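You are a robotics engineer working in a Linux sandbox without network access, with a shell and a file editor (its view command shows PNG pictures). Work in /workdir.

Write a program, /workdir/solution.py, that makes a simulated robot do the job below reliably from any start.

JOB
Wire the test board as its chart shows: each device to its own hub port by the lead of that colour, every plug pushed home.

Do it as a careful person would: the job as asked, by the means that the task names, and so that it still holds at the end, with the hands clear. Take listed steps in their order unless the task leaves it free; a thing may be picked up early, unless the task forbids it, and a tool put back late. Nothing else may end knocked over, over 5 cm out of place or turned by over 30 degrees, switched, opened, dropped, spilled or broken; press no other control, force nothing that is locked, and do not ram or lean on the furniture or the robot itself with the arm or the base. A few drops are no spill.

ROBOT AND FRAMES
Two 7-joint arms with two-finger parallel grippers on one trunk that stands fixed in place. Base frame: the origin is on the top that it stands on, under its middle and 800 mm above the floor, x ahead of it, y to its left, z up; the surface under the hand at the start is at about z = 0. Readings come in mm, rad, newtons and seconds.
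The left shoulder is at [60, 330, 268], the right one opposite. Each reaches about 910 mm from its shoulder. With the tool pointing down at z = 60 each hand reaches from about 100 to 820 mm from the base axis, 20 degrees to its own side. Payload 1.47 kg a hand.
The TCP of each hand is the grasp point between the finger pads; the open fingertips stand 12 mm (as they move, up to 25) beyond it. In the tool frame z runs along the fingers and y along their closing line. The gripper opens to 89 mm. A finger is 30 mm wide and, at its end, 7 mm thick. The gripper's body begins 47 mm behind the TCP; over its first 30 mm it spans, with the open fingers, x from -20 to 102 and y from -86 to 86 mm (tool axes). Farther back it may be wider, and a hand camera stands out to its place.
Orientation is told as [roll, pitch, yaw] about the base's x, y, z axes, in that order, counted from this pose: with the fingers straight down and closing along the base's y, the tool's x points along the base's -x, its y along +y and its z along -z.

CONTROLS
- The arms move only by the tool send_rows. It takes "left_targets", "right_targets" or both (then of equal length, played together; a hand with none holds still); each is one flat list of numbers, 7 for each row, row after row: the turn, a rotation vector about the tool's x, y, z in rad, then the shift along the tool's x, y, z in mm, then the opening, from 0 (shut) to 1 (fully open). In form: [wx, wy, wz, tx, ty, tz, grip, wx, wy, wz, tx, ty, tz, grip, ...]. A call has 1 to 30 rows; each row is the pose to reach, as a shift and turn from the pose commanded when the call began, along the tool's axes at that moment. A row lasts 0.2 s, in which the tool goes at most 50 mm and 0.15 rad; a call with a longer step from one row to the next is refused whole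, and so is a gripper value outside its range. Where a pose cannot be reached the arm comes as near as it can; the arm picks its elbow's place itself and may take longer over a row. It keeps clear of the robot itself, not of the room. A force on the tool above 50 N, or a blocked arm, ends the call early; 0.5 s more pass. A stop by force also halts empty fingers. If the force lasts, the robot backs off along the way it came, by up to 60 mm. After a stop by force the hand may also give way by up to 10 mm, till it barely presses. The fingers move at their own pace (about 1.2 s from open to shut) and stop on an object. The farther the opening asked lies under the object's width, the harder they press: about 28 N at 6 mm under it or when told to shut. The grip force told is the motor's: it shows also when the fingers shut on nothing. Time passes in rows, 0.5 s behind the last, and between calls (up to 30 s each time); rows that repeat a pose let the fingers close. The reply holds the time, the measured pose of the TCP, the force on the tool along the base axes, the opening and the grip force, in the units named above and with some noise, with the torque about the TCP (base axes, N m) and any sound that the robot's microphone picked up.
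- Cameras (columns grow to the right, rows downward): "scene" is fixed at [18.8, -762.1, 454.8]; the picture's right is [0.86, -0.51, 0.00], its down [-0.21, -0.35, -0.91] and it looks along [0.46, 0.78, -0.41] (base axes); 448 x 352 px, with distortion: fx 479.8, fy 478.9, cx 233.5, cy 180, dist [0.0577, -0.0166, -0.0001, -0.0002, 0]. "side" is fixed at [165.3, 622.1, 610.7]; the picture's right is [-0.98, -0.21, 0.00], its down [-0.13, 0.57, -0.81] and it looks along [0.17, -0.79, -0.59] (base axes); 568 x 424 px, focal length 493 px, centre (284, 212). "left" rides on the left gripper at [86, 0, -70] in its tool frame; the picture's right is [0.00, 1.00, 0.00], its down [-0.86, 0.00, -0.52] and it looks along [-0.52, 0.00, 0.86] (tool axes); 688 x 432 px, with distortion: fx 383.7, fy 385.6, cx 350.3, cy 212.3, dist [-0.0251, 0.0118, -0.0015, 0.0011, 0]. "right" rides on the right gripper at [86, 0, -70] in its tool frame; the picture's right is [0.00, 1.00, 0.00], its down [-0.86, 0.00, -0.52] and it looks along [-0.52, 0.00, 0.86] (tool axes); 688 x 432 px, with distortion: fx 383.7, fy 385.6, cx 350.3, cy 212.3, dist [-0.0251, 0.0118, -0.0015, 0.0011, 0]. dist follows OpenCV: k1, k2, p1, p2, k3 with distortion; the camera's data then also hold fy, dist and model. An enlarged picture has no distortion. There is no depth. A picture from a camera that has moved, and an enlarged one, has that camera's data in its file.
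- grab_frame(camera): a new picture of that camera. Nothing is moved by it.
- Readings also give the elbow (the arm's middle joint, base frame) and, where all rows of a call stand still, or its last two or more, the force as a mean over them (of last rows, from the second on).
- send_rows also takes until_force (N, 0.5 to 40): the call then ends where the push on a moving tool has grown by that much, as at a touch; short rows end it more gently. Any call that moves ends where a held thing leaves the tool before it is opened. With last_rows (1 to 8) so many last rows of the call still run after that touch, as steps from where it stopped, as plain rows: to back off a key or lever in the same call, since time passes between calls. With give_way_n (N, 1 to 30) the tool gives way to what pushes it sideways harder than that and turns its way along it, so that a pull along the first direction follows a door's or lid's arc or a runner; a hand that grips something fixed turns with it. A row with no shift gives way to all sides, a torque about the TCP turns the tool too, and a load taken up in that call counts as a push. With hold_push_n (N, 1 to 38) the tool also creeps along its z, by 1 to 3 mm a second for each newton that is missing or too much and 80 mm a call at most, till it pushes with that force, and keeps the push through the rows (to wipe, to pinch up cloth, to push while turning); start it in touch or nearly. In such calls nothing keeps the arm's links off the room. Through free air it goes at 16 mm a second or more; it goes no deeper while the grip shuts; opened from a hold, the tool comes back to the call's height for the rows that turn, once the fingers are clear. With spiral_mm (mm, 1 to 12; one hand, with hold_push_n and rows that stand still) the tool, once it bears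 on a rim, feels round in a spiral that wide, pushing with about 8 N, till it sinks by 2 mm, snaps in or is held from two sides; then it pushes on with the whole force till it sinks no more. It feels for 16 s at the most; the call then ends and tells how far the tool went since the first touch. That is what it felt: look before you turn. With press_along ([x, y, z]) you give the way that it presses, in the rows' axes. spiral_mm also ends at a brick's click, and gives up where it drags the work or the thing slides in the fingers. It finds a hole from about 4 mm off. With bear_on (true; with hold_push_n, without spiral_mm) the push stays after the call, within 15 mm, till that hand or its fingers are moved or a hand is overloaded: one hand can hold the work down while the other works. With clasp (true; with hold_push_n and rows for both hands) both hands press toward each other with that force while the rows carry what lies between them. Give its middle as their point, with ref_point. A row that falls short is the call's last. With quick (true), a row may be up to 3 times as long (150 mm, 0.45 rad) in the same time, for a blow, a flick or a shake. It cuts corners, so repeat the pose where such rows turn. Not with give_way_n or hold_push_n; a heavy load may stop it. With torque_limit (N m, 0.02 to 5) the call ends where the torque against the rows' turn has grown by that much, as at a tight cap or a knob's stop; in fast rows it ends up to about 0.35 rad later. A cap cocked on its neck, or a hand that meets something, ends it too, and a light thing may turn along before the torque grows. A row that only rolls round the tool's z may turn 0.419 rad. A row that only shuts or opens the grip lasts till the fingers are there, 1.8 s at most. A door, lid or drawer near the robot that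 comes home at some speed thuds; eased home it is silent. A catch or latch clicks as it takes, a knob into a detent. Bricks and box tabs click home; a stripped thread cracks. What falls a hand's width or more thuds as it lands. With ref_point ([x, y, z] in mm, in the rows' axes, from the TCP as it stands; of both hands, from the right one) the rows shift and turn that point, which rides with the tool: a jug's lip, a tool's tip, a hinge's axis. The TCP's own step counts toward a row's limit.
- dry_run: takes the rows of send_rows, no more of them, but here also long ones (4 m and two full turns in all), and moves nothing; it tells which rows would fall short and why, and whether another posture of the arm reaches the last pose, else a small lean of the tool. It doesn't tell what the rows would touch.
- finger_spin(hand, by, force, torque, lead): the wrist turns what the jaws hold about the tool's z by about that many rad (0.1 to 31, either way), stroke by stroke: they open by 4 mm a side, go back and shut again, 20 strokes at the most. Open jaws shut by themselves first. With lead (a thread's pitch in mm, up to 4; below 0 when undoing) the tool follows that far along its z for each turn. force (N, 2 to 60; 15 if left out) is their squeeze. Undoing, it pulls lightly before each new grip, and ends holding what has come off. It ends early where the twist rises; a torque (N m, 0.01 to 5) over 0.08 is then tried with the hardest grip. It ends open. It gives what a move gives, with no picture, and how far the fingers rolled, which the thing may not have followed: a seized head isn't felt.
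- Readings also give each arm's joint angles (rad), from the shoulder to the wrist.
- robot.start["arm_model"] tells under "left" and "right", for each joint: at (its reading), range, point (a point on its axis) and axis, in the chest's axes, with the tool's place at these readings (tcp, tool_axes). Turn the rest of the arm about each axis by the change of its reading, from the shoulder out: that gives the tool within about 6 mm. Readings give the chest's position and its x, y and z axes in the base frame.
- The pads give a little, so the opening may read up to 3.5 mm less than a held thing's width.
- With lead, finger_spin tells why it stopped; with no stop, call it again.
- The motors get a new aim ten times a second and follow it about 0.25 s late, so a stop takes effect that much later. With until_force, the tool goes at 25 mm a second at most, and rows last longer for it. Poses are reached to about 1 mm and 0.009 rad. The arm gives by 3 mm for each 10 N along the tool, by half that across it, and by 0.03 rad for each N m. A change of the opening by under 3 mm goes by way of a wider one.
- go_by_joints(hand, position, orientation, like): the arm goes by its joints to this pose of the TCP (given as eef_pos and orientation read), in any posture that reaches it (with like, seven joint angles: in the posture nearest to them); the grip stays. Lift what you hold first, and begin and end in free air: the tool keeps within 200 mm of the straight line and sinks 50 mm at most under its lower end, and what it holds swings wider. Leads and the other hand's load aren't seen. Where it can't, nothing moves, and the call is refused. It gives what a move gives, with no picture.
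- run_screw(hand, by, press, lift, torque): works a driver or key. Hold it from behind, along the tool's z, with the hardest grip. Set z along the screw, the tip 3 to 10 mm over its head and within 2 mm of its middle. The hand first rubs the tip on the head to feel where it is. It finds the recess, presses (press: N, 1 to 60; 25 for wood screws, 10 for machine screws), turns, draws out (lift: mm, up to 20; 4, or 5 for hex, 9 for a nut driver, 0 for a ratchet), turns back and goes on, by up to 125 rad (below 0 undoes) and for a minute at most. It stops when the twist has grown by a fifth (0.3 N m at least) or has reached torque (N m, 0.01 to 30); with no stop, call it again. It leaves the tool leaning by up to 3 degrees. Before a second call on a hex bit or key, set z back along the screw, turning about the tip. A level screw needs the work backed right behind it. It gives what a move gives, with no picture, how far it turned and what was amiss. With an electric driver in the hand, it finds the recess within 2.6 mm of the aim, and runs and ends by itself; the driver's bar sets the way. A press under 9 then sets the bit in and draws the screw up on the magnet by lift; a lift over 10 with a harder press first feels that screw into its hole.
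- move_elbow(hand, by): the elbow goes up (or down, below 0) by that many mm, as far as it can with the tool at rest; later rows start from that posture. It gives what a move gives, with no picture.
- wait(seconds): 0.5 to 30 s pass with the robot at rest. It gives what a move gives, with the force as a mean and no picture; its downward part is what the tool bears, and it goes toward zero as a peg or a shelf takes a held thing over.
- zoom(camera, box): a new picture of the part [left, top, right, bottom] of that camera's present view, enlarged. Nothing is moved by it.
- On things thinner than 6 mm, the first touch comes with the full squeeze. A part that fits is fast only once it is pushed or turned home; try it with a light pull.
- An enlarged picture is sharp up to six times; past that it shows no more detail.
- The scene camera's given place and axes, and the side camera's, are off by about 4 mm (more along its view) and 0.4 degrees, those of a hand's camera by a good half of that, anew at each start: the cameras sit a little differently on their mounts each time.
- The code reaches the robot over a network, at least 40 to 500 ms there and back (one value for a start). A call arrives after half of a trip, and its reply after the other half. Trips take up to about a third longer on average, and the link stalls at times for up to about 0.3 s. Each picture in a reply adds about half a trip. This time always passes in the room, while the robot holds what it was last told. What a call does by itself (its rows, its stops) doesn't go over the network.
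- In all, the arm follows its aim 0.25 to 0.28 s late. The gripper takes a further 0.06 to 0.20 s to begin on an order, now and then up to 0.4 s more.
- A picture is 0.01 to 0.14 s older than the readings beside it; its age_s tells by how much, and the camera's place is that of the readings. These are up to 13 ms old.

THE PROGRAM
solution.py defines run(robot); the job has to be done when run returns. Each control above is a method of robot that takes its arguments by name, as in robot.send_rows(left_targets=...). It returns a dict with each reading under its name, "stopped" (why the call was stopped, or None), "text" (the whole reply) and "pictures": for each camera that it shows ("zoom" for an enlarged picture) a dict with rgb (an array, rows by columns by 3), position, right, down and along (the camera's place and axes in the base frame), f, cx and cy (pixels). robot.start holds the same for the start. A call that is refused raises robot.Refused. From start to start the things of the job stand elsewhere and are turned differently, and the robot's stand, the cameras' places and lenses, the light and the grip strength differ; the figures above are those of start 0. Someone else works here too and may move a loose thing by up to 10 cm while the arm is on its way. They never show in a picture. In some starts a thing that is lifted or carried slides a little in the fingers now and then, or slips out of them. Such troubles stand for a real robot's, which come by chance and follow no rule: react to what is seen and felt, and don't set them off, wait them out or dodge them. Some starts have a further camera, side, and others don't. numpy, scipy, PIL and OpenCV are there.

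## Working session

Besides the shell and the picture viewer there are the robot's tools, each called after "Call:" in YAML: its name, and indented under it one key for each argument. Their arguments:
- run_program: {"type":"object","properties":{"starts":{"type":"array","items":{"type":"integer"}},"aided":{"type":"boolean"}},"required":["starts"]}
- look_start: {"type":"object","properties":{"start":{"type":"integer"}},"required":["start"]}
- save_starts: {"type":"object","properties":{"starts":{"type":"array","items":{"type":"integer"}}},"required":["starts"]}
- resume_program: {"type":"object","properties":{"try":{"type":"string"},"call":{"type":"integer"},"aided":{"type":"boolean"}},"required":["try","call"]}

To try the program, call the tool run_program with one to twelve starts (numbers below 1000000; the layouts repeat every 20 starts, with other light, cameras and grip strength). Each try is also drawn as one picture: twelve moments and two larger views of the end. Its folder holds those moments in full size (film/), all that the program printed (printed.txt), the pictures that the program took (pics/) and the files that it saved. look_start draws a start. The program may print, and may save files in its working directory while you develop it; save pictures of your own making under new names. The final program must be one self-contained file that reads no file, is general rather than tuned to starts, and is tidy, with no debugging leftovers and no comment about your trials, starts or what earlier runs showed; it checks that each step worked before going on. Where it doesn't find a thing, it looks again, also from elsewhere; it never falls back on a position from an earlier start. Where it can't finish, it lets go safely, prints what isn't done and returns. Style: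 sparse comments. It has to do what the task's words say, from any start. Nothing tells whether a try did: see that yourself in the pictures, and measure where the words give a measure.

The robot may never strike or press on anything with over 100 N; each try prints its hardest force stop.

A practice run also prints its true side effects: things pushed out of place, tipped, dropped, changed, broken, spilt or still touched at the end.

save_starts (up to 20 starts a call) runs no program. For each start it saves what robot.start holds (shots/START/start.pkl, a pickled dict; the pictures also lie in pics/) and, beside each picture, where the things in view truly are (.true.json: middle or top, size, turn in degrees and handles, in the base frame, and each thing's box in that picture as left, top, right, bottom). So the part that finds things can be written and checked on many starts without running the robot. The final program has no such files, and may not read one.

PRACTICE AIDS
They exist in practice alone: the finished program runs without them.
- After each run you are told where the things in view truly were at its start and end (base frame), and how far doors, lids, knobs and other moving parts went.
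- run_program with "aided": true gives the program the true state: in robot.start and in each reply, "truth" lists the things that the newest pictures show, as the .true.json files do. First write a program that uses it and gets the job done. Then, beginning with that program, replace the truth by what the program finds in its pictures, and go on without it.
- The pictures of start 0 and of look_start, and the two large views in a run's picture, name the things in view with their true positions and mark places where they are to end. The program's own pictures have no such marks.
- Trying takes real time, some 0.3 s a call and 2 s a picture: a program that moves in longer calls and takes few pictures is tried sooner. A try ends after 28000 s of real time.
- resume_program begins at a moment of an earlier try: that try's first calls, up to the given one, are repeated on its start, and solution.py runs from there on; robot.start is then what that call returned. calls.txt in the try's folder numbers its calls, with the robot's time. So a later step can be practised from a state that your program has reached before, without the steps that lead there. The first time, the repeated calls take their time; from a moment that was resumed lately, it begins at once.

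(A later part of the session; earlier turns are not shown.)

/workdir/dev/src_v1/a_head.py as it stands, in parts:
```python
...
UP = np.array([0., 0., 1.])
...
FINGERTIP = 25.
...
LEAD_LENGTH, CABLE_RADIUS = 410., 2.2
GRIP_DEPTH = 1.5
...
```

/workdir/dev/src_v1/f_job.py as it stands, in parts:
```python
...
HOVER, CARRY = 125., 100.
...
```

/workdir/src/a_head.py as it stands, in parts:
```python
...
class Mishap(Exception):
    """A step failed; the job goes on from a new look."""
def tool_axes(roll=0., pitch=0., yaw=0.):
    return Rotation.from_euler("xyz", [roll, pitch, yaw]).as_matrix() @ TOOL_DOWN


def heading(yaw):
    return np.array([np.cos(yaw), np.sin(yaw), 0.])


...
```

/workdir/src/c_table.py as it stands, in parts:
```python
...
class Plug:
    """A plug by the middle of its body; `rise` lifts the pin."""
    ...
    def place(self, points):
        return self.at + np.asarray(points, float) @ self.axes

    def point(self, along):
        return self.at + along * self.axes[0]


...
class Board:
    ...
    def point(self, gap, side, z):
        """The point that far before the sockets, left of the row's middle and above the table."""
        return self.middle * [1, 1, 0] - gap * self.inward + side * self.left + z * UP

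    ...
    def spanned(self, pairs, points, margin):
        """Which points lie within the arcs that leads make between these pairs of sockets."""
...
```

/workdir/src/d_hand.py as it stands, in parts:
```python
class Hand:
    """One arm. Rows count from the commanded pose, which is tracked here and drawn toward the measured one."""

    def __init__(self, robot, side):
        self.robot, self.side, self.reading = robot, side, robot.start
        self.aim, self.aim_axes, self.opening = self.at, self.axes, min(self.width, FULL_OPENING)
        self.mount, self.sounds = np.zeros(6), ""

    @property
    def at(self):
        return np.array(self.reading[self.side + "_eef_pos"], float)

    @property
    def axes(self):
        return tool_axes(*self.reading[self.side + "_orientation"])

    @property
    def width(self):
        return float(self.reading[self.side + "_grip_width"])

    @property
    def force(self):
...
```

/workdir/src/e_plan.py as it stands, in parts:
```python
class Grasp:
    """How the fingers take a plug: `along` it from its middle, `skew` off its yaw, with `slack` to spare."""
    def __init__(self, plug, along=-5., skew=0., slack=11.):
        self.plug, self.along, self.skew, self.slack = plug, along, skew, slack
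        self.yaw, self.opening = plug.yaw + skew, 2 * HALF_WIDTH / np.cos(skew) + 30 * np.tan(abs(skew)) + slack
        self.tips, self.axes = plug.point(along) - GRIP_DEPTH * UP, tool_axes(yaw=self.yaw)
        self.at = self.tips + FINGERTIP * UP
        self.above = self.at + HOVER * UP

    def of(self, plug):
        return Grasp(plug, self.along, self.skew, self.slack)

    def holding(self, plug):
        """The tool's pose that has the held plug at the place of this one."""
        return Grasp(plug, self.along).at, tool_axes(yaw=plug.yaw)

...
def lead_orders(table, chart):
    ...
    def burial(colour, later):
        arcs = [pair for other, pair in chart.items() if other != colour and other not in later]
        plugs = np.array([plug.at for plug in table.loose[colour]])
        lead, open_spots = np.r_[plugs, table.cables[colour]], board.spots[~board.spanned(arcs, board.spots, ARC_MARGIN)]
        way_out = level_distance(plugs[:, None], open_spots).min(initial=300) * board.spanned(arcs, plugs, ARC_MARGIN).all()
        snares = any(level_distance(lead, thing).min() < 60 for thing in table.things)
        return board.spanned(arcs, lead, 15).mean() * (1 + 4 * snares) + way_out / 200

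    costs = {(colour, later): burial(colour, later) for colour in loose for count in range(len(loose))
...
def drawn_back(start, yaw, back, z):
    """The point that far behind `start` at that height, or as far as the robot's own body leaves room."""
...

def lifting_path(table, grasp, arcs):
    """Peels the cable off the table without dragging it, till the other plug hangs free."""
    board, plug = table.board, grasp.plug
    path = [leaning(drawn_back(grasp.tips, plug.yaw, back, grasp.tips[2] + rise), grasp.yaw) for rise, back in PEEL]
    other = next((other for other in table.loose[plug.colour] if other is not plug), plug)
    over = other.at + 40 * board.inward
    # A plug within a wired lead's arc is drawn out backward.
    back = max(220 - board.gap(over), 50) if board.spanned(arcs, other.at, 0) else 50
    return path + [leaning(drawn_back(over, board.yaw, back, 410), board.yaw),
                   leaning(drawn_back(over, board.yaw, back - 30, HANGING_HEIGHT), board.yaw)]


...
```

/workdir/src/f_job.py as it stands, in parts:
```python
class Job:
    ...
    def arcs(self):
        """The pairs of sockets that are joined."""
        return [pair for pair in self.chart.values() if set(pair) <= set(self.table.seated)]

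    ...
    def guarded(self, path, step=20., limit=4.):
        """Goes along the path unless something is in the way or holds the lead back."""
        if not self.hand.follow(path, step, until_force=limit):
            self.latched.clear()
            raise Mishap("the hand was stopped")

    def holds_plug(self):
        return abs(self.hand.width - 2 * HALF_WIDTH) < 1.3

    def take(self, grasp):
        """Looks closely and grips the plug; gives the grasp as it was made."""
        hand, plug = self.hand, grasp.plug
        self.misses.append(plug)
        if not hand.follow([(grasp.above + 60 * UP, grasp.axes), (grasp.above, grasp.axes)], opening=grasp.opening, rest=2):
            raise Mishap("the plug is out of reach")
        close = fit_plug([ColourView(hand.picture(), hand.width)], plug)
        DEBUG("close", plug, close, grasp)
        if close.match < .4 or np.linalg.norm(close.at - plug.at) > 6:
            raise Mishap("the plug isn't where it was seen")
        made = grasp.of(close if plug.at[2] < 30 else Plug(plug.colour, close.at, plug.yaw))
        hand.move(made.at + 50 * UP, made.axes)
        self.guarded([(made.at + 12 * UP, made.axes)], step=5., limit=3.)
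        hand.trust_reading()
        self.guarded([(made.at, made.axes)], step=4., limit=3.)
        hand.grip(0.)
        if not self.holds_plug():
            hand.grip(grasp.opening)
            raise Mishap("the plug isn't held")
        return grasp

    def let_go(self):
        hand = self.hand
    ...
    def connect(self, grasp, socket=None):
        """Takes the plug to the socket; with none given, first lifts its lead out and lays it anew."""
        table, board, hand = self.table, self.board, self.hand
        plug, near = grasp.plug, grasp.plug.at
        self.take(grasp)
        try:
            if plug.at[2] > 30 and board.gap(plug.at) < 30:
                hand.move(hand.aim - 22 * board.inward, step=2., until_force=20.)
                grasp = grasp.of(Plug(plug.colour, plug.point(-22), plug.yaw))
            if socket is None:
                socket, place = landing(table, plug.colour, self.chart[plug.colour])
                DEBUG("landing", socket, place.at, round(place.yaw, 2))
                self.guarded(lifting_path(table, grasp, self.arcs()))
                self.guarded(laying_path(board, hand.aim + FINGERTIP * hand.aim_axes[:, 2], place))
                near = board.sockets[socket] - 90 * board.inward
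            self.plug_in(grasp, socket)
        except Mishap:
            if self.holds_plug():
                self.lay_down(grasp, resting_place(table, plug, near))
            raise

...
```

```bash
cd /workdir; cat > dev/sub.py <<'E'
def sub(f,a,b):
    f='/workdir/'+f; s=open(f).read(); assert s.count(a)==1,(f,a,s.count(a)); open(f,'w').write(s.replace(a,b))
E
python3 - <<'E'
exec(open('/workdir/dev/sub.py').read())
sub('src/e_plan.py','''        return board.spanned(arcs, lead, 15).mean() * (1 + 4 * snares) + way_out / 200
''','''        share = board.spanned(arcs, lead, 15).mean()
        return share + (share > .03) * (.3 + 3 * snares) + way_out / 200
''')
sub('src/e_plan.py','''        self.above = self.at + HOVER * UP
''','''        self.above, self.offset = self.at + HOVER * UP, np.array([along, 0., FINGERTIP - GRIP_DEPTH])
''')
sub('src/e_plan.py','return Grasp(plug, self.along).at, tool_axes(yaw=plug.yaw)','return plug.place(self.offset), tool_axes(yaw=plug.yaw)')
sub('src/f_job.py','''            raise Mishap("the plug isn't held")
        return grasp
''','''            raise Mishap("the plug isn't held")
        grasp.offset += np.array([heading(made.yaw), np.zeros(3), UP]) @ (hand.at - made.at)
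        return grasp
''')
sub('src/f_job.py','''"""Looks closely and grips the plug; gives the grasp as it was made."""''','''"""Looks closely and grips the plug."""''')
sub('src/f_job.py','''                grasp = grasp.of(Plug(plug.colour, plug.point(-22), plug.yaw))
''','')
sub('src/f_job.py','''self.guarded(lifting_path(table, grasp, self.arcs()))''','''self.guarded(lifting_path(table, grasp, hand.tips, self.arcs()))''')
sub('src/f_job.py','''hand.aim + FINGERTIP * hand.aim_axes[:, 2], place))
''','''hand.tips, place))
                table.plugs = [other for other in table.plugs if other.colour != plug.colour] + [place]
''')
sub('src/f_job.py','''            if self.holds_plug():
                self.lay_down''','''            if hand.width > CABLE_RADIUS:
                self.lay_down''')
sub('src/e_plan.py','def lifting_path(table, grasp, arcs):','def lifting_path(table, grasp, start, arcs):')
sub('src/e_plan.py','drawn_back(grasp.tips, plug.yaw, back, grasp.tips[2] + rise)','drawn_back(start, plug.yaw, back, start[2] + rise)')
sub('src/d_hand.py','''    @property
    def width(self):''','''    @property
    def tips(self):
        return self.at + FINGERTIP * self.axes[:, 2]

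    @property
    def width(self):''')
E
python3 dev/t10.py | head -10; python3 dev/build.py dev
```

```text
0 ['brgy', 'gybr', 'rgyb', 'bgry'] 7 [ 354. -122.    7.] 0.57 Y [ 387. -277.    7.] -> [ 364. -323.    7.] -0.5 2 0.06
1 ['brgy', 'rgyb', 'bryg', 'gybr'] 7 [ 344. -114.    7.] 0.6 Y [ 351. -311.    7.] -> [ 354. -323.    7.] 0.26 4 0.06
12 ['brgy', 'rgyb', 'gybr', 'bryg'] 7 [ 344. -114.    7.] 0.6 Y [ 358. -281.    7.] -> [ 353. -323.    7.] -0.5 2 0.06
13 ['brgy', 'rgyb', 'rgby', 'rbgy'] 7 [345. -64.   7.] 0.6 Y [ 364. -267.    7.] -> [ 365. -274.    7.] -0.42 4 0.06
14 ['brgy', 'rgyb', 'bryg', 'rgby'] 7 [ 356. -238.    7.] 0.52 Y [ 302. -396.    8.] -> [ 296. -409.    7.] -0.5 4 0.06
18 ['gybr', 'gyrb', 'brgy', 'rgyb'] 4 [344. 141.   7.] 0.8 Y [ 293. -253.    8.] -> [ 295. -270.    7.] -0.48 2 0.06
3 ['brgy', 'bryg', 'rgyb', 'bgry'] 7 [ 345. -115.    7.] 0.6 Y [ 314. -277.    7.] -> [ 295. -309.    7.] 0.35 2 0.06
7 ['brgy', 'rgyb', 'bryg', 'ybrg'] 7 [ 346. -130.    7.] 0.54 Y [ 291. -289.    7.] -> [ 276. -301.    7.] -0.46 4 0.06
2 ['gybr', 'rgyb', 'gryb', 'gyrb'] 4 [345. 118.   7.] 0.7 Y [ 323. -285.    7.] -> [ 325. -285.    7.] 0.44 2 0.06
19 ['brgy', 'bryg', 'rgyb', 'ybrg'] 7 [344. -65.   7.] 0.6 Y [ 327. -237.    7.] -> [ 324. -267.    7.] -0.46 4 0.06
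1164 lines
```

Call:
run_program:
  starts: [0,1,2,3,12,13,14,16,18,19]
  aided: true

```text
start 0: the program ran to its end; ended at 729 s after 271 calls; force stops 0; side effects: nc chip tipped; picture: runs/010_start0/film.png
truly, at the start (base frame, mm): green lead middle [210.0, 193.0, 3.0]; green plug middle [338.0, 163.0, 7.0], turned -118.0 degrees; green plug middle [308.0, 106.0, 7.0], turned -118.0 degrees; red lead middle [212.0, -13.0, 5.0]; red plug middle [334.0, 17.0, 7.0], turned -95.0 degrees; red plug middle [342.0, -48.0, 7.0], turned -90.0 degrees; blue lead middle [238.0, -72.0, 3.0]; blue plug middle [365.0, -91.0, 7.0], turned -117.0 degrees; blue plug middle [342.0, -155.0, 7.0], turned -111.0 degrees; yellow lead middle [266.0, -226.0, 3.0]; yellow plug middle [396.0, -213.0, 7.0], turned -98.0 degrees; yellow plug middle [387.0, -277.0, 7.0], turned -98.0 degrees; blue chip capsule middle [162.0, 215.0, 6.0], turned 180.0 degrees
truly, at the end (base frame, mm): green lead middle [319.0, 0.0, 18.0]; green plug middle [439.0, 80.0, 40.0], turned -90.0 degrees; green plug middle [439.0, -79.0, 40.0], turned -90.0 degrees; red lead middle [323.0, -107.0, 21.0]; red plug middle [438.0, -3.0, 41.0], turned -90.0 degrees; red plug middle [439.0, -200.0, 40.0], turned -90.0 degrees; blue lead middle [335.0, -201.0, 21.0]; blue plug middle [439.0, -285.0, 40.0], turned -90.0 degrees; blue plug middle [439.0, -117.0, 40.0], turned -90.0 degrees; yellow lead middle [323.0, 61.0, 20.0]; yellow plug middle [439.0, 165.0, 40.0], turned -90.0 degrees; yellow plug middle [439.0, -41.0, 40.0], turned -90.0 degrees; carrier leaflet middle [449.0, 520.0, 133.0], turned -90.0 degrees; blue chip capsule middle [161.0, 202.0, 6.0], turned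 172.0 degrees; brass ballast ring middle [172.0, 265.0, 6.0], turned 180.0 degrees; red funnel insert middle [230.0, 445.0, 14.0], turned 180.0 degrees
All four leads are wired as the chart shows, every plug pushed home.

start 1: the program ran to its end; ended at 581 s after 221 calls; force stops 0; side effects: none; picture: runs/010_start1/film.png
truly, at the start (base frame, mm): green lead middle [272.0, 147.0, 3.0]; green plug middle [395.0, 191.0, 7.0], turned -84.0 degrees; green plug middle [401.0, 127.0, 7.0], turned -84.0 degrees; red lead middle [224.0, -32.0, 3.0]; red plug middle [331.0, 43.0, 7.0], turned -69.0 degrees; red plug middle [354.0, -16.0, 7.0], turned -69.0 degrees; blue lead middle [216.0, -133.0, 3.0]; blue plug middle [345.0, -114.0, 7.0], turned -96.0 degrees; blue plug middle [339.0, -178.0, 7.0], turned -96.0 degrees; yellow lead middle [221.0, -325.0, 3.0]; yellow plug middle [329.0, -251.0, 7.0], turned -69.0 degrees; yellow plug middle [351.0, -311.0, 7.0], turned -69.0 degrees; blue chip capsule middle [162.0, 215.0, 6.0], turned 180.0 degrees; brass ballast ring middle [172.0, 265.0, 6.0], turned 180.0 degrees
truly, at the end (base frame, mm): green lead middle [318.0, 0.0, 19.0]; green plug middle [439.0, 80.0, 40.0], turned -90.0 degrees; green plug middle [439.0, -79.0, 40.0], turned -90.0 degrees; red lead middle [322.0, -100.0, 19.0]; red plug middle [438.0, -3.0, 41.0], turned -90.0 degrees; red plug middle [438.0, -200.0, 40.0], turned -90.0 degrees; blue lead middle [325.0, -207.0, 29.0]; blue plug middle [439.0, -285.0, 40.0], turned 98.0 degrees; blue plug middle [439.0, -117.0, 40.0], turned -90.0 degrees; yellow lead middle [323.0, 60.0, 22.0]; yellow plug middle [439.0, 165.0, 40.0], turned -90.0 degrees; yellow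 plug middle [439.0, -41.0, 40.0], turned -90.0 degrees; carrier leaflet middle [449.0, 520.0, 133.0], turned -90.0 degrees; blue chip capsule middle [162.0, 215.0, 6.0], turned 180.0 degrees; brass ballast ring middle [172.0, 265.0, 6.0], turned 180.0 degrees; red funnel insert middle [230.0, 445.0, 14.0], turned 180.0 degrees
All four leads are wired as the chart shows, every plug pushed home.

start 2: the program ran to its end; ended at 1170 s after 602 calls; force stops 0; side effects: none; picture: runs/010_start2/film.png
truly, at the start (base frame, mm): green lead middle [236.0, 179.0, 3.0]; green plug middle [362.0, 143.0, 7.0], turned -120.0 degrees; green plug middle [330.0, 88.0, 7.0], turned -120.0 degrees; red lead middle [215.0, 0.0, 3.0]; red plug middle [345.0, 18.0, 7.0], turned -96.0 degrees; red plug middle [338.0, -45.0, 7.0], turned -96.0 degrees; blue lead middle [279.0, -129.0, 3.0]; blue plug middle [404.0, -95.0, 7.0], turned -89.0 degrees; blue plug middle [406.0, -159.0, 7.0], turned -89.0 degrees; yellow lead middle [194.0, -312.0, 3.0]; yellow plug middle [294.0, -228.0, 7.0], turned -64.0 degrees; yellow plug middle [322.0, -286.0, 7.0], turned -64.0 degrees; blue chip capsule middle [162.0, 215.0, 6.0], turned -180.0 degrees
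truly, at the end (base frame, mm): green lead middle [319.0, 3.0, 17.0]; green plug middle [439.0, 80.0, 40.0], turned -90.0 degrees; green plug middle [439.0, -79.0, 40.0], turned -92.0 degrees; red lead middle [323.0, -105.0, 23.0]; red plug middle [438.0, -3.0, 41.0], turned -90.0 degrees; red plug middle [439.0, -200.0, 40.0], turned -90.0 degrees; blue lead middle [329.0, -209.0, 28.0]; blue plug middle [439.0, -285.0, 40.0], turned 179.0 degrees; blue plug middle [439.0, -117.0, 40.0], turned -90.0 degrees; yellow lead middle [323.0, 63.0, 19.0]; yellow plug middle [439.0, 165.0, 40.0], turned -90.0 degrees; yellow plug middle [438.0, -41.0, 39.0], turned -91.0 degrees; carrier leaflet middle [449.0, 520.0, 133.0], turned -90.0 degrees; blue chip capsule middle [161.0, 204.0, 6.0], turned -172.0 degrees; red funnel insert middle [230.0, 445.0, 14.0], turned 180.0 degrees; brass ballast ring middle [172.0, 265.0, 6.0], turned 180.0 degrees
All four leads are wired as the chart shows, every plug pushed home.

start 3: the program ran to its end; ended at 619 s after 241 calls; force stops 0; side effects: none; picture: runs/010_start3/film.png
truly, at the start (base frame, mm): green lead middle [137.0, 50.0, 4.0]; green plug middle [261.0, 84.0, 8.0], turned -90.0 degrees; green plug middle [265.0, 20.0, 7.0], turned -89.0 degrees; red lead middle [266.0, 71.0, 3.0]; red plug middle [391.0, 110.0, 7.0], turned -87.0 degrees; red plug middle [395.0, 46.0, 7.0], turned -87.0 degrees; blue lead middle [222.0, -174.0, 3.0]; blue plug middle [306.0, -74.0, 7.0], turned -54.0 degrees; blue plug middle [344.0, -126.0, 7.0], turned -54.0 degrees; yellow lead middle [187.0, -310.0, 3.0]; yellow plug middle [282.0, -220.0, 7.0], turned -60.0 degrees; yellow plug middle [313.0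, -276.0, 7.0], turned -60.0 degrees; blue chip capsule middle [162.0, 215.0, 6.0], turned 180.0 degrees; brass ballast ring middle [172.0, 265.0, 6.0], turned 180.0 degrees
truly, at the end (base frame, mm): green lead middle [318.0, 1.0, 19.0]; green plug middle [439.0, 80.0, 40.0], turned -90.0 degrees; green plug middle [439.0, -79.0, 40.0], turned -90.0 degrees; red lead middle [341.0, -102.0, 21.0]; red plug middle [438.0, -200.0, 41.0], turned -91.0 degrees; red plug middle [439.0, -3.0, 40.0], turned -90.0 degrees; blue lead middle [324.0, -201.0, 29.0]; blue plug middle [439.0, -285.0, 40.0], turned 93.0 degrees; blue plug middle [439.0, -117.0, 40.0], turned -90.0 degrees; yellow lead middle [323.0, 61.0, 22.0]; yellow plug middle [439.0, 165.0, 41.0], turned -90.0 degrees; yellow plug middle [439.0, -41.0, 40.0], turned -90.0 degrees; carrier leaflet middle [449.0, 520.0, 133.0], turned -90.0 degrees; blue chip capsule middle [162.0, 215.0, 6.0], turned 180.0 degrees; brass ballast ring middle [172.0, 265.0, 6.0], turned 180.0 degrees; red funnel insert middle [230.0, 445.0, 14.0], turned 180.0 degrees
All four leads are wired as the chart shows, every plug pushed home.

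start 12: the program ran to its end; ended at 784 s after 364 calls; force stops 0; side effects: none; picture: runs/010_start12/film.png
truly, at the start (base frame, mm): green lead middle [166.0, 98.0, 4.0]; green plug middle [289.0, 144.0, 7.0], turned -84.0 degrees; green plug middle [296.0, 80.0, 7.0], turned -84.0 degrees; red lead middle [282.0, 81.0, 3.0]; red plug middle [404.0, 129.0, 7.0], turned -83.0 degrees; red plug middle [412.0, 65.0, 7.0], turned -83.0 degrees; blue lead middle [239.0, -139.0, 4.0]; blue plug middle [366.0, -93.0, 7.0], turned -84.0 degrees; blue plug middle [364.0, -162.0, 7.0], turned -83.0 degrees; yellow lead middle [246.0, -217.0, 3.0]; yellow plug middle [377.0, -221.0, 7.0], turned -100.0 degrees; yellow plug middle [359.0, -281.0, 7.0], turned -107.0 degrees; blue chip capsule middle [162.0, 215.0, 6.0], turned 180.0 degrees; brass ballast ring middle [172.0, 265.0, 6.0], turned 180.0 degrees
truly, at the end (base frame, mm): green lead middle [318.0, 0.0, 21.0]; green plug middle [439.0, 80.0, 40.0], turned -90.0 degrees; green plug middle [439.0, -79.0, 40.0], turned -180.0 degrees; red lead middle [329.0, -114.0, 22.0]; red plug middle [439.0, -3.0, 40.0], turned -90.0 degrees; red plug middle [439.0, -200.0, 40.0], turned -90.0 degrees; blue lead middle [327.0, -209.0, 28.0]; blue plug middle [439.0, -285.0, 40.0], turned -164.0 degrees; blue plug middle [438.0, -117.0, 39.0], turned -90.0 degrees; yellow lead middle [323.0, 63.0, 20.0]; yellow plug middle [439.0, 165.0, 40.0], turned -90.0 degrees; yellow plug middle [438.0, -41.0, 39.0], turned -91.0 degrees; carrier leaflet middle [449.0, 520.0, 133.0], turned -90.0 degrees; blue chip capsule middle [162.0, 215.0, 6.0], turned 180.0 degrees; red funnel insert middle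 [230.0, 445.0, 14.0], turned 180.0 degrees; brass ballast ring middle [172.0, 265.0, 6.0], turned 180.0 degrees
All four leads are wired as the chart shows, every plug pushed home.

start 13: the program ran to its end; ended at 697 s after 252 calls; force stops 0; side effects: none; picture: runs/010_start13/film.png
truly, at the start (base frame, mm): green lead middle [163.0, 73.0, 3.0]; green plug middle [280.0, 132.0, 7.0], turned -77.0 degrees; green plug middle [294.0, 69.0, 7.0], turned -77.0 degrees; red lead middle [297.0, 97.0, 6.0]; red plug middle [426.0, 87.0, 7.0], turned -109.0 degrees; red plug middle [405.0, 26.0, 7.0], turned -109.0 degrees; blue lead middle [204.0, -109.0, 4.0]; blue plug middle [345.0, -67.0, 7.0], turned -81.0 degrees; blue plug middle [311.0, -133.0, 7.0], turned -73.0 degrees; yellow lead middle [238.0, -194.0, 4.0]; yellow plug middle [351.0, -200.0, 7.0], turned -118.0 degrees; yellow plug middle [363.0, -267.0, 7.0], turned -112.0 degrees; blue chip capsule middle [162.0, 265.0, 6.0], turned 180.0 degrees; brass ballast ring middle [172.0, 315.0, 6.0], turned 180.0 degrees
truly, at the end (base frame, mm): green lead middle [318.0, 52.0, 20.0]; green plug middle [439.0, 130.0, 40.0], turned -90.0 degrees; green plug middle [439.0, -29.0, 40.0], turned -90.0 degrees; red lead middle [323.0, -42.0, 18.0]; red plug middle [439.0, 47.0, 40.0], turned -90.0 degrees; red plug middle [439.0, -150.0, 40.0], turned -90.0 degrees; blue lead middle [388.0, -155.0, 46.0]; blue plug middle [438.0, -67.0, 41.0], turned -90.0 degrees; blue plug middle [439.0, -235.0, 40.0], turned 90.0 degrees; yellow lead middle [322.0, 109.0, 23.0]; yellow plug middle [439.0, 215.0, 40.0], turned -90.0 degrees; yellow plug middle [439.0, 9.0, 40.0],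 turned -90.0 degrees; blue chip capsule middle [162.0, 265.0, 6.0], turned 180.0 degrees; carrier leaflet middle [449.0, 570.0, 133.0], turned -90.0 degrees; brass ballast ring middle [172.0, 315.0, 6.0], turned 180.0 degrees; red funnel insert middle [230.0, 495.0, 14.0], turned 180.0 degrees
All four leads are wired as the chart shows, every plug pushed home.

start 14: the program ran to its end; ended at 644 s after 224 calls; force stops 0; side effects: none; picture: runs/010_start14/film.png
truly, at the start (base frame, mm): green lead middle [169.0, -29.0, 3.0]; green plug middle [288.0, 25.0, 7.0], turned -80.0 degrees; green plug middle [299.0, -38.0, 7.0], turned -80.0 degrees; red lead middle [269.0, -93.0, 3.0]; red plug middle [404.0, -88.0, 7.0], turned -115.0 degrees; red plug middle [377.0, -146.0, 7.0], turned -115.0 degrees; blue lead middle [197.0, -257.0, 4.0]; blue plug middle [309.0, -200.0, 7.0], turned -80.0 degrees; blue plug middle [335.0, -273.0, 7.0], turned -83.0 degrees; yellow lead middle [210.0, -301.0, 4.0]; yellow plug middle [335.0, -340.0, 7.0], turned -123.0 degrees; yellow plug middle [301.0, -394.0, 7.0], turned -119.0 degrees; blue chip capsule middle [162.0, 115.0, 6.0], turned -180.0 degrees
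truly, at the end (base frame, mm): green lead middle [319.0, -100.0, 18.0]; green plug middle [439.0, -20.0, 40.0], turned -90.0 degrees; green plug middle [439.0, -179.0, 40.0], turned -90.0 degrees; red lead middle [323.0, -210.0, 19.0]; red plug middle [439.0, -103.0, 40.0], turned -90.0 degrees; red plug middle [439.0, -300.0, 40.0], turned -90.0 degrees; blue lead middle [335.0, -301.0, 19.0]; blue plug middle [439.0, -385.0, 40.0], turned -90.0 degrees; blue plug middle [439.0, -217.0, 39.0], turned -90.0 degrees; yellow lead middle [332.0, -32.0, 26.0]; yellow plug middle [439.0, -141.0, 40.0], turned -91.0 degrees; yellow plug middle [439.0, 65.0, 40.0], turned 80.0 degrees; carrier leaflet middle [449.0, 420.0, 133.0], turned -90.0 degrees; blue chip capsule middle [162.0, 115.0, 6.0], turned -180.0 degrees; brass ballast ring middle [172.0, 165.0, 6.0], turned 180.0 degrees; red funnel insert middle [230.0, 345.0, 14.0], turned 180.0 degrees
All four leads are wired as the chart shows, every plug pushed home.

start 16: the program ran to its end; ended at 678 s after 240 calls; force stops 0; side effects: none; picture: runs/010_start16/film.png
truly, at the start (base frame, mm): green lead middle [153.0, 46.0, 4.0]; green plug middle [277.0, 87.0, 7.0], turned -86.0 degrees; green plug middle [282.0, 22.0, 7.0], turned -86.0 degrees; red lead middle [284.0, 88.0, 3.0]; red plug middle [414.0, 74.0, 7.0], turned -110.0 degrees; red plug middle [392.0, 14.0, 7.0], turned -110.0 degrees; blue lead middle [225.0, -97.0, 3.0]; blue plug middle [355.0, -111.0, 7.0], turned -111.0 degrees; blue plug middle [332.0, -171.0, 7.0], turned -111.0 degrees; yellow lead middle [174.0, -302.0, 3.0]; yellow plug middle [300.0, -268.0, 7.0], turned -89.0 degrees; yellow plug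 middle [301.0, -332.0, 7.0], turned -89.0 degrees
truly, at the end (base frame, mm): green lead middle [318.0, -49.0, 18.0]; green plug middle [439.0, 30.0, 40.0], turned -90.0 degrees; green plug middle [438.0, -129.0, 39.0], turned -90.0 degrees; red lead middle [323.0, -151.0, 17.0]; red plug middle [439.0, -53.0, 40.0], turned -90.0 degrees; red plug middle [438.0, -250.0, 41.0], turned -90.0 degrees; blue lead middle [326.0, -258.0, 29.0]; blue plug middle [438.0, -335.0, 39.0], turned -161.0 degrees; blue plug middle [439.0, -167.0, 40.0], turned -90.0 degrees; yellow lead middle [322.0, 11.0, 21.0]; yellow plug middle [439.0, 115.0, 40.0], turned -90.0 degrees; yellow plug middle [438.0, -91.0, 39.0], turned -90.0 degrees; carrier leaflet middle [449.0, 470.0, 133.0], turned -90.0 degrees; blue chip capsule middle [162.0, 165.0, 6.0], turned 180.0 degrees; red funnel insert middle [230.0, 395.0, 14.0], turned 180.0 degrees; brass ballast ring middle [172.0, 215.0, 6.0], turned 180.0 degrees
All four leads are wired as the chart shows, every plug pushed home.

start 18: the program ran to its end; ended at 627 s after 239 calls; force stops 0; side effects: none; picture: runs/010_start18/film.png
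truly, at the start (base frame, mm): green lead middle [203.0, 159.0, 3.0]; green plug middle [334.0, 137.0, 7.0], turned -117.0 degrees; green plug middle [305.0, 80.0, 7.0], turned -117.0 degrees; red lead middle [272.0, 27.0, 3.0]; red plug middle [401.0, 12.0, 7.0], turned -111.0 degrees; red plug middle [379.0, -48.0, 7.0], turned -111.0 degrees; blue lead middle [268.0, -174.0, 4.0]; blue plug middle [381.0, -118.0, 7.0], turned -75.0 degrees; blue plug middle [398.0, -180.0, 7.0], turned -75.0 degrees; yellow lead middle [186.0, -175.0, 3.0]; yellow plug middle [315.0, -192.0, 7.0], turned -112.0 degrees; yellow plug middle [292.0, -252.0, 7.0], turned -112.0 degrees; blue chip capsule middle [162.0, 215.0, 6.0], turned 180.0 degrees; brass ballast ring middle [172.0, 265.0, 6.0], turned 180.0 degrees
truly, at the end (base frame, mm): green lead middle [319.0, -3.0, 17.0]; green plug middle [439.0, 80.0, 40.0], turned -90.0 degrees; green plug middle [438.0, -79.0, 39.0], turned -90.0 degrees; red lead middle [325.0, -105.0, 29.0]; red plug middle [439.0, -200.0, 40.0], turned 167.0 degrees; red plug middle [438.0, -3.0, 39.0], turned -90.0 degrees; blue lead middle [336.0, -223.0, 30.0]; blue plug middle [439.0, -285.0, 40.0], turned 165.0 degrees; blue plug middle [438.0, -117.0, 39.0], turned -90.0 degrees; yellow lead middle [324.0, 67.0, 19.0]; yellow plug middle [439.0, 165.0, 40.0], turned -90.0 degrees; yellow plug middle [439.0, -41.0, 40.0], turned -90.0 degrees; carrier leaflet middle [449.0, 520.0, 133.0], turned -90.0 degrees; blue chip capsule middle [162.0, 216.0, 6.0], turned -180.0 degrees; red funnel insert middle [230.0, 445.0, 14.0], turned 180.0 degrees; brass ballast ring middle [172.0, 265.0, 6.0], turned 180.0 degrees
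All four leads are wired as the chart shows, every plug pushed home.

start 19: the program ran to its end; ended at 617 s after 204 calls; force stops 0; side effects: nc chip tipped; picture: runs/010_start19/film.png
truly, at the start (base frame, mm): green lead middle [185.0, 246.0, 3.0]; green plug middle [312.0, 213.0, 7.0], turned -119.0 degrees; green plug middle [281.0, 157.0, 7.0], turned -119.0 degrees; red lead middle [272.0, 55.0, 3.0]; red plug middle [383.0, 124.0, 7.0], turned -72.0 degrees; red plug middle [402.0, 64.0, 7.0], turned -72.0 degrees; blue lead middle [236.0, -43.0, 3.0]; blue plug middle [359.0, 0.0, 7.0], turned -85.0 degrees; blue plug middle [365.0, -64.0, 7.0], turned -85.0 degrees; yellow lead middle [213.0, -171.0, 3.0]; yellow plug middle [343.0, -174.0, 7.0], turned -105.0 degrees; yellow plug middle [326.0, -235.0, 7.0], turned -105.0 degrees; blue chip capsule middle [162.0, 265.0, 6.0], turned 180.0 degrees
truly, at the end (base frame, mm): green lead middle [318.0, 50.0, 20.0]; green plug middle [438.0, 130.0, 41.0], turned -89.0 degrees; green plug middle [438.0, -29.0, 41.0], turned -90.0 degrees; red lead middle [322.0, -51.0, 18.0]; red plug middle [438.0, 47.0, 39.0], turned -90.0 degrees; red plug middle [439.0, -150.0, 40.0], turned -90.0 degrees; blue lead middle [329.0, -158.0, 28.0]; blue plug middle [438.0, -235.0, 41.0], turned 9.0 degrees; blue plug middle [439.0, -67.0, 40.0], turned -90.0 degrees; yellow lead middle [322.0, 112.0, 21.0]; yellow plug middle [439.0, 215.0, 40.0], turned -90.0 degrees; yellow plug middle [438.0, 9.0, 39.0], turned -90.0 degrees; blue chip capsule middle [159.0, 251.0, 6.0], turned 166.0 degrees; carrier leaflet middle [449.0, 570.0, 133.0], turned -90.0 degrees; brass ballast ring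 middle [172.0, 315.0, 6.0], turned 180.0 degrees; red funnel insert middle [230.0, 495.0, 14.0], turned 180.0 degrees
All four leads are wired as the chart shows, every plug pushed home.
```

```bash
cd /workdir && ls && ls src dev && wc -l src/* && ls runs | tail -20
```

```text
dev
pics
runs
shots
solution.py
src
start0
v
dev:
build.py
dbg.py
draw.py
e1.py
e2.py
e3.py
e4.py
e5.py
e6.py
e7.py
e8.py
lib0.py
lib1.py
mont.py
off.py
p1.py
show.py
src_v1
sub.py
t1.py
t10.py
t2.py
t3.py
t4.py
t5.py
t6.py
t7.py
t8.py
t9.py
vis0.py

src:
a_head.py
b_board.py
c_table.py
d_hand.py
e_plan.py
f_job.py
  141 src/a_head.py
  162 src/b_board.py
  271 src/c_table.py
  100 src/d_hand.py
  140 src/e_plan.py
  299 src/f_job.py
 1113 total
008_start59
009_start0
009_start12
009_start18
009_start20
009_start32
009_start38
009_start40
009_start52
009_start58
010_start0
010_start1
010_start12
010_start13
010_start14
010_start16
010_start18
010_start19
010_start2
010_start3
```

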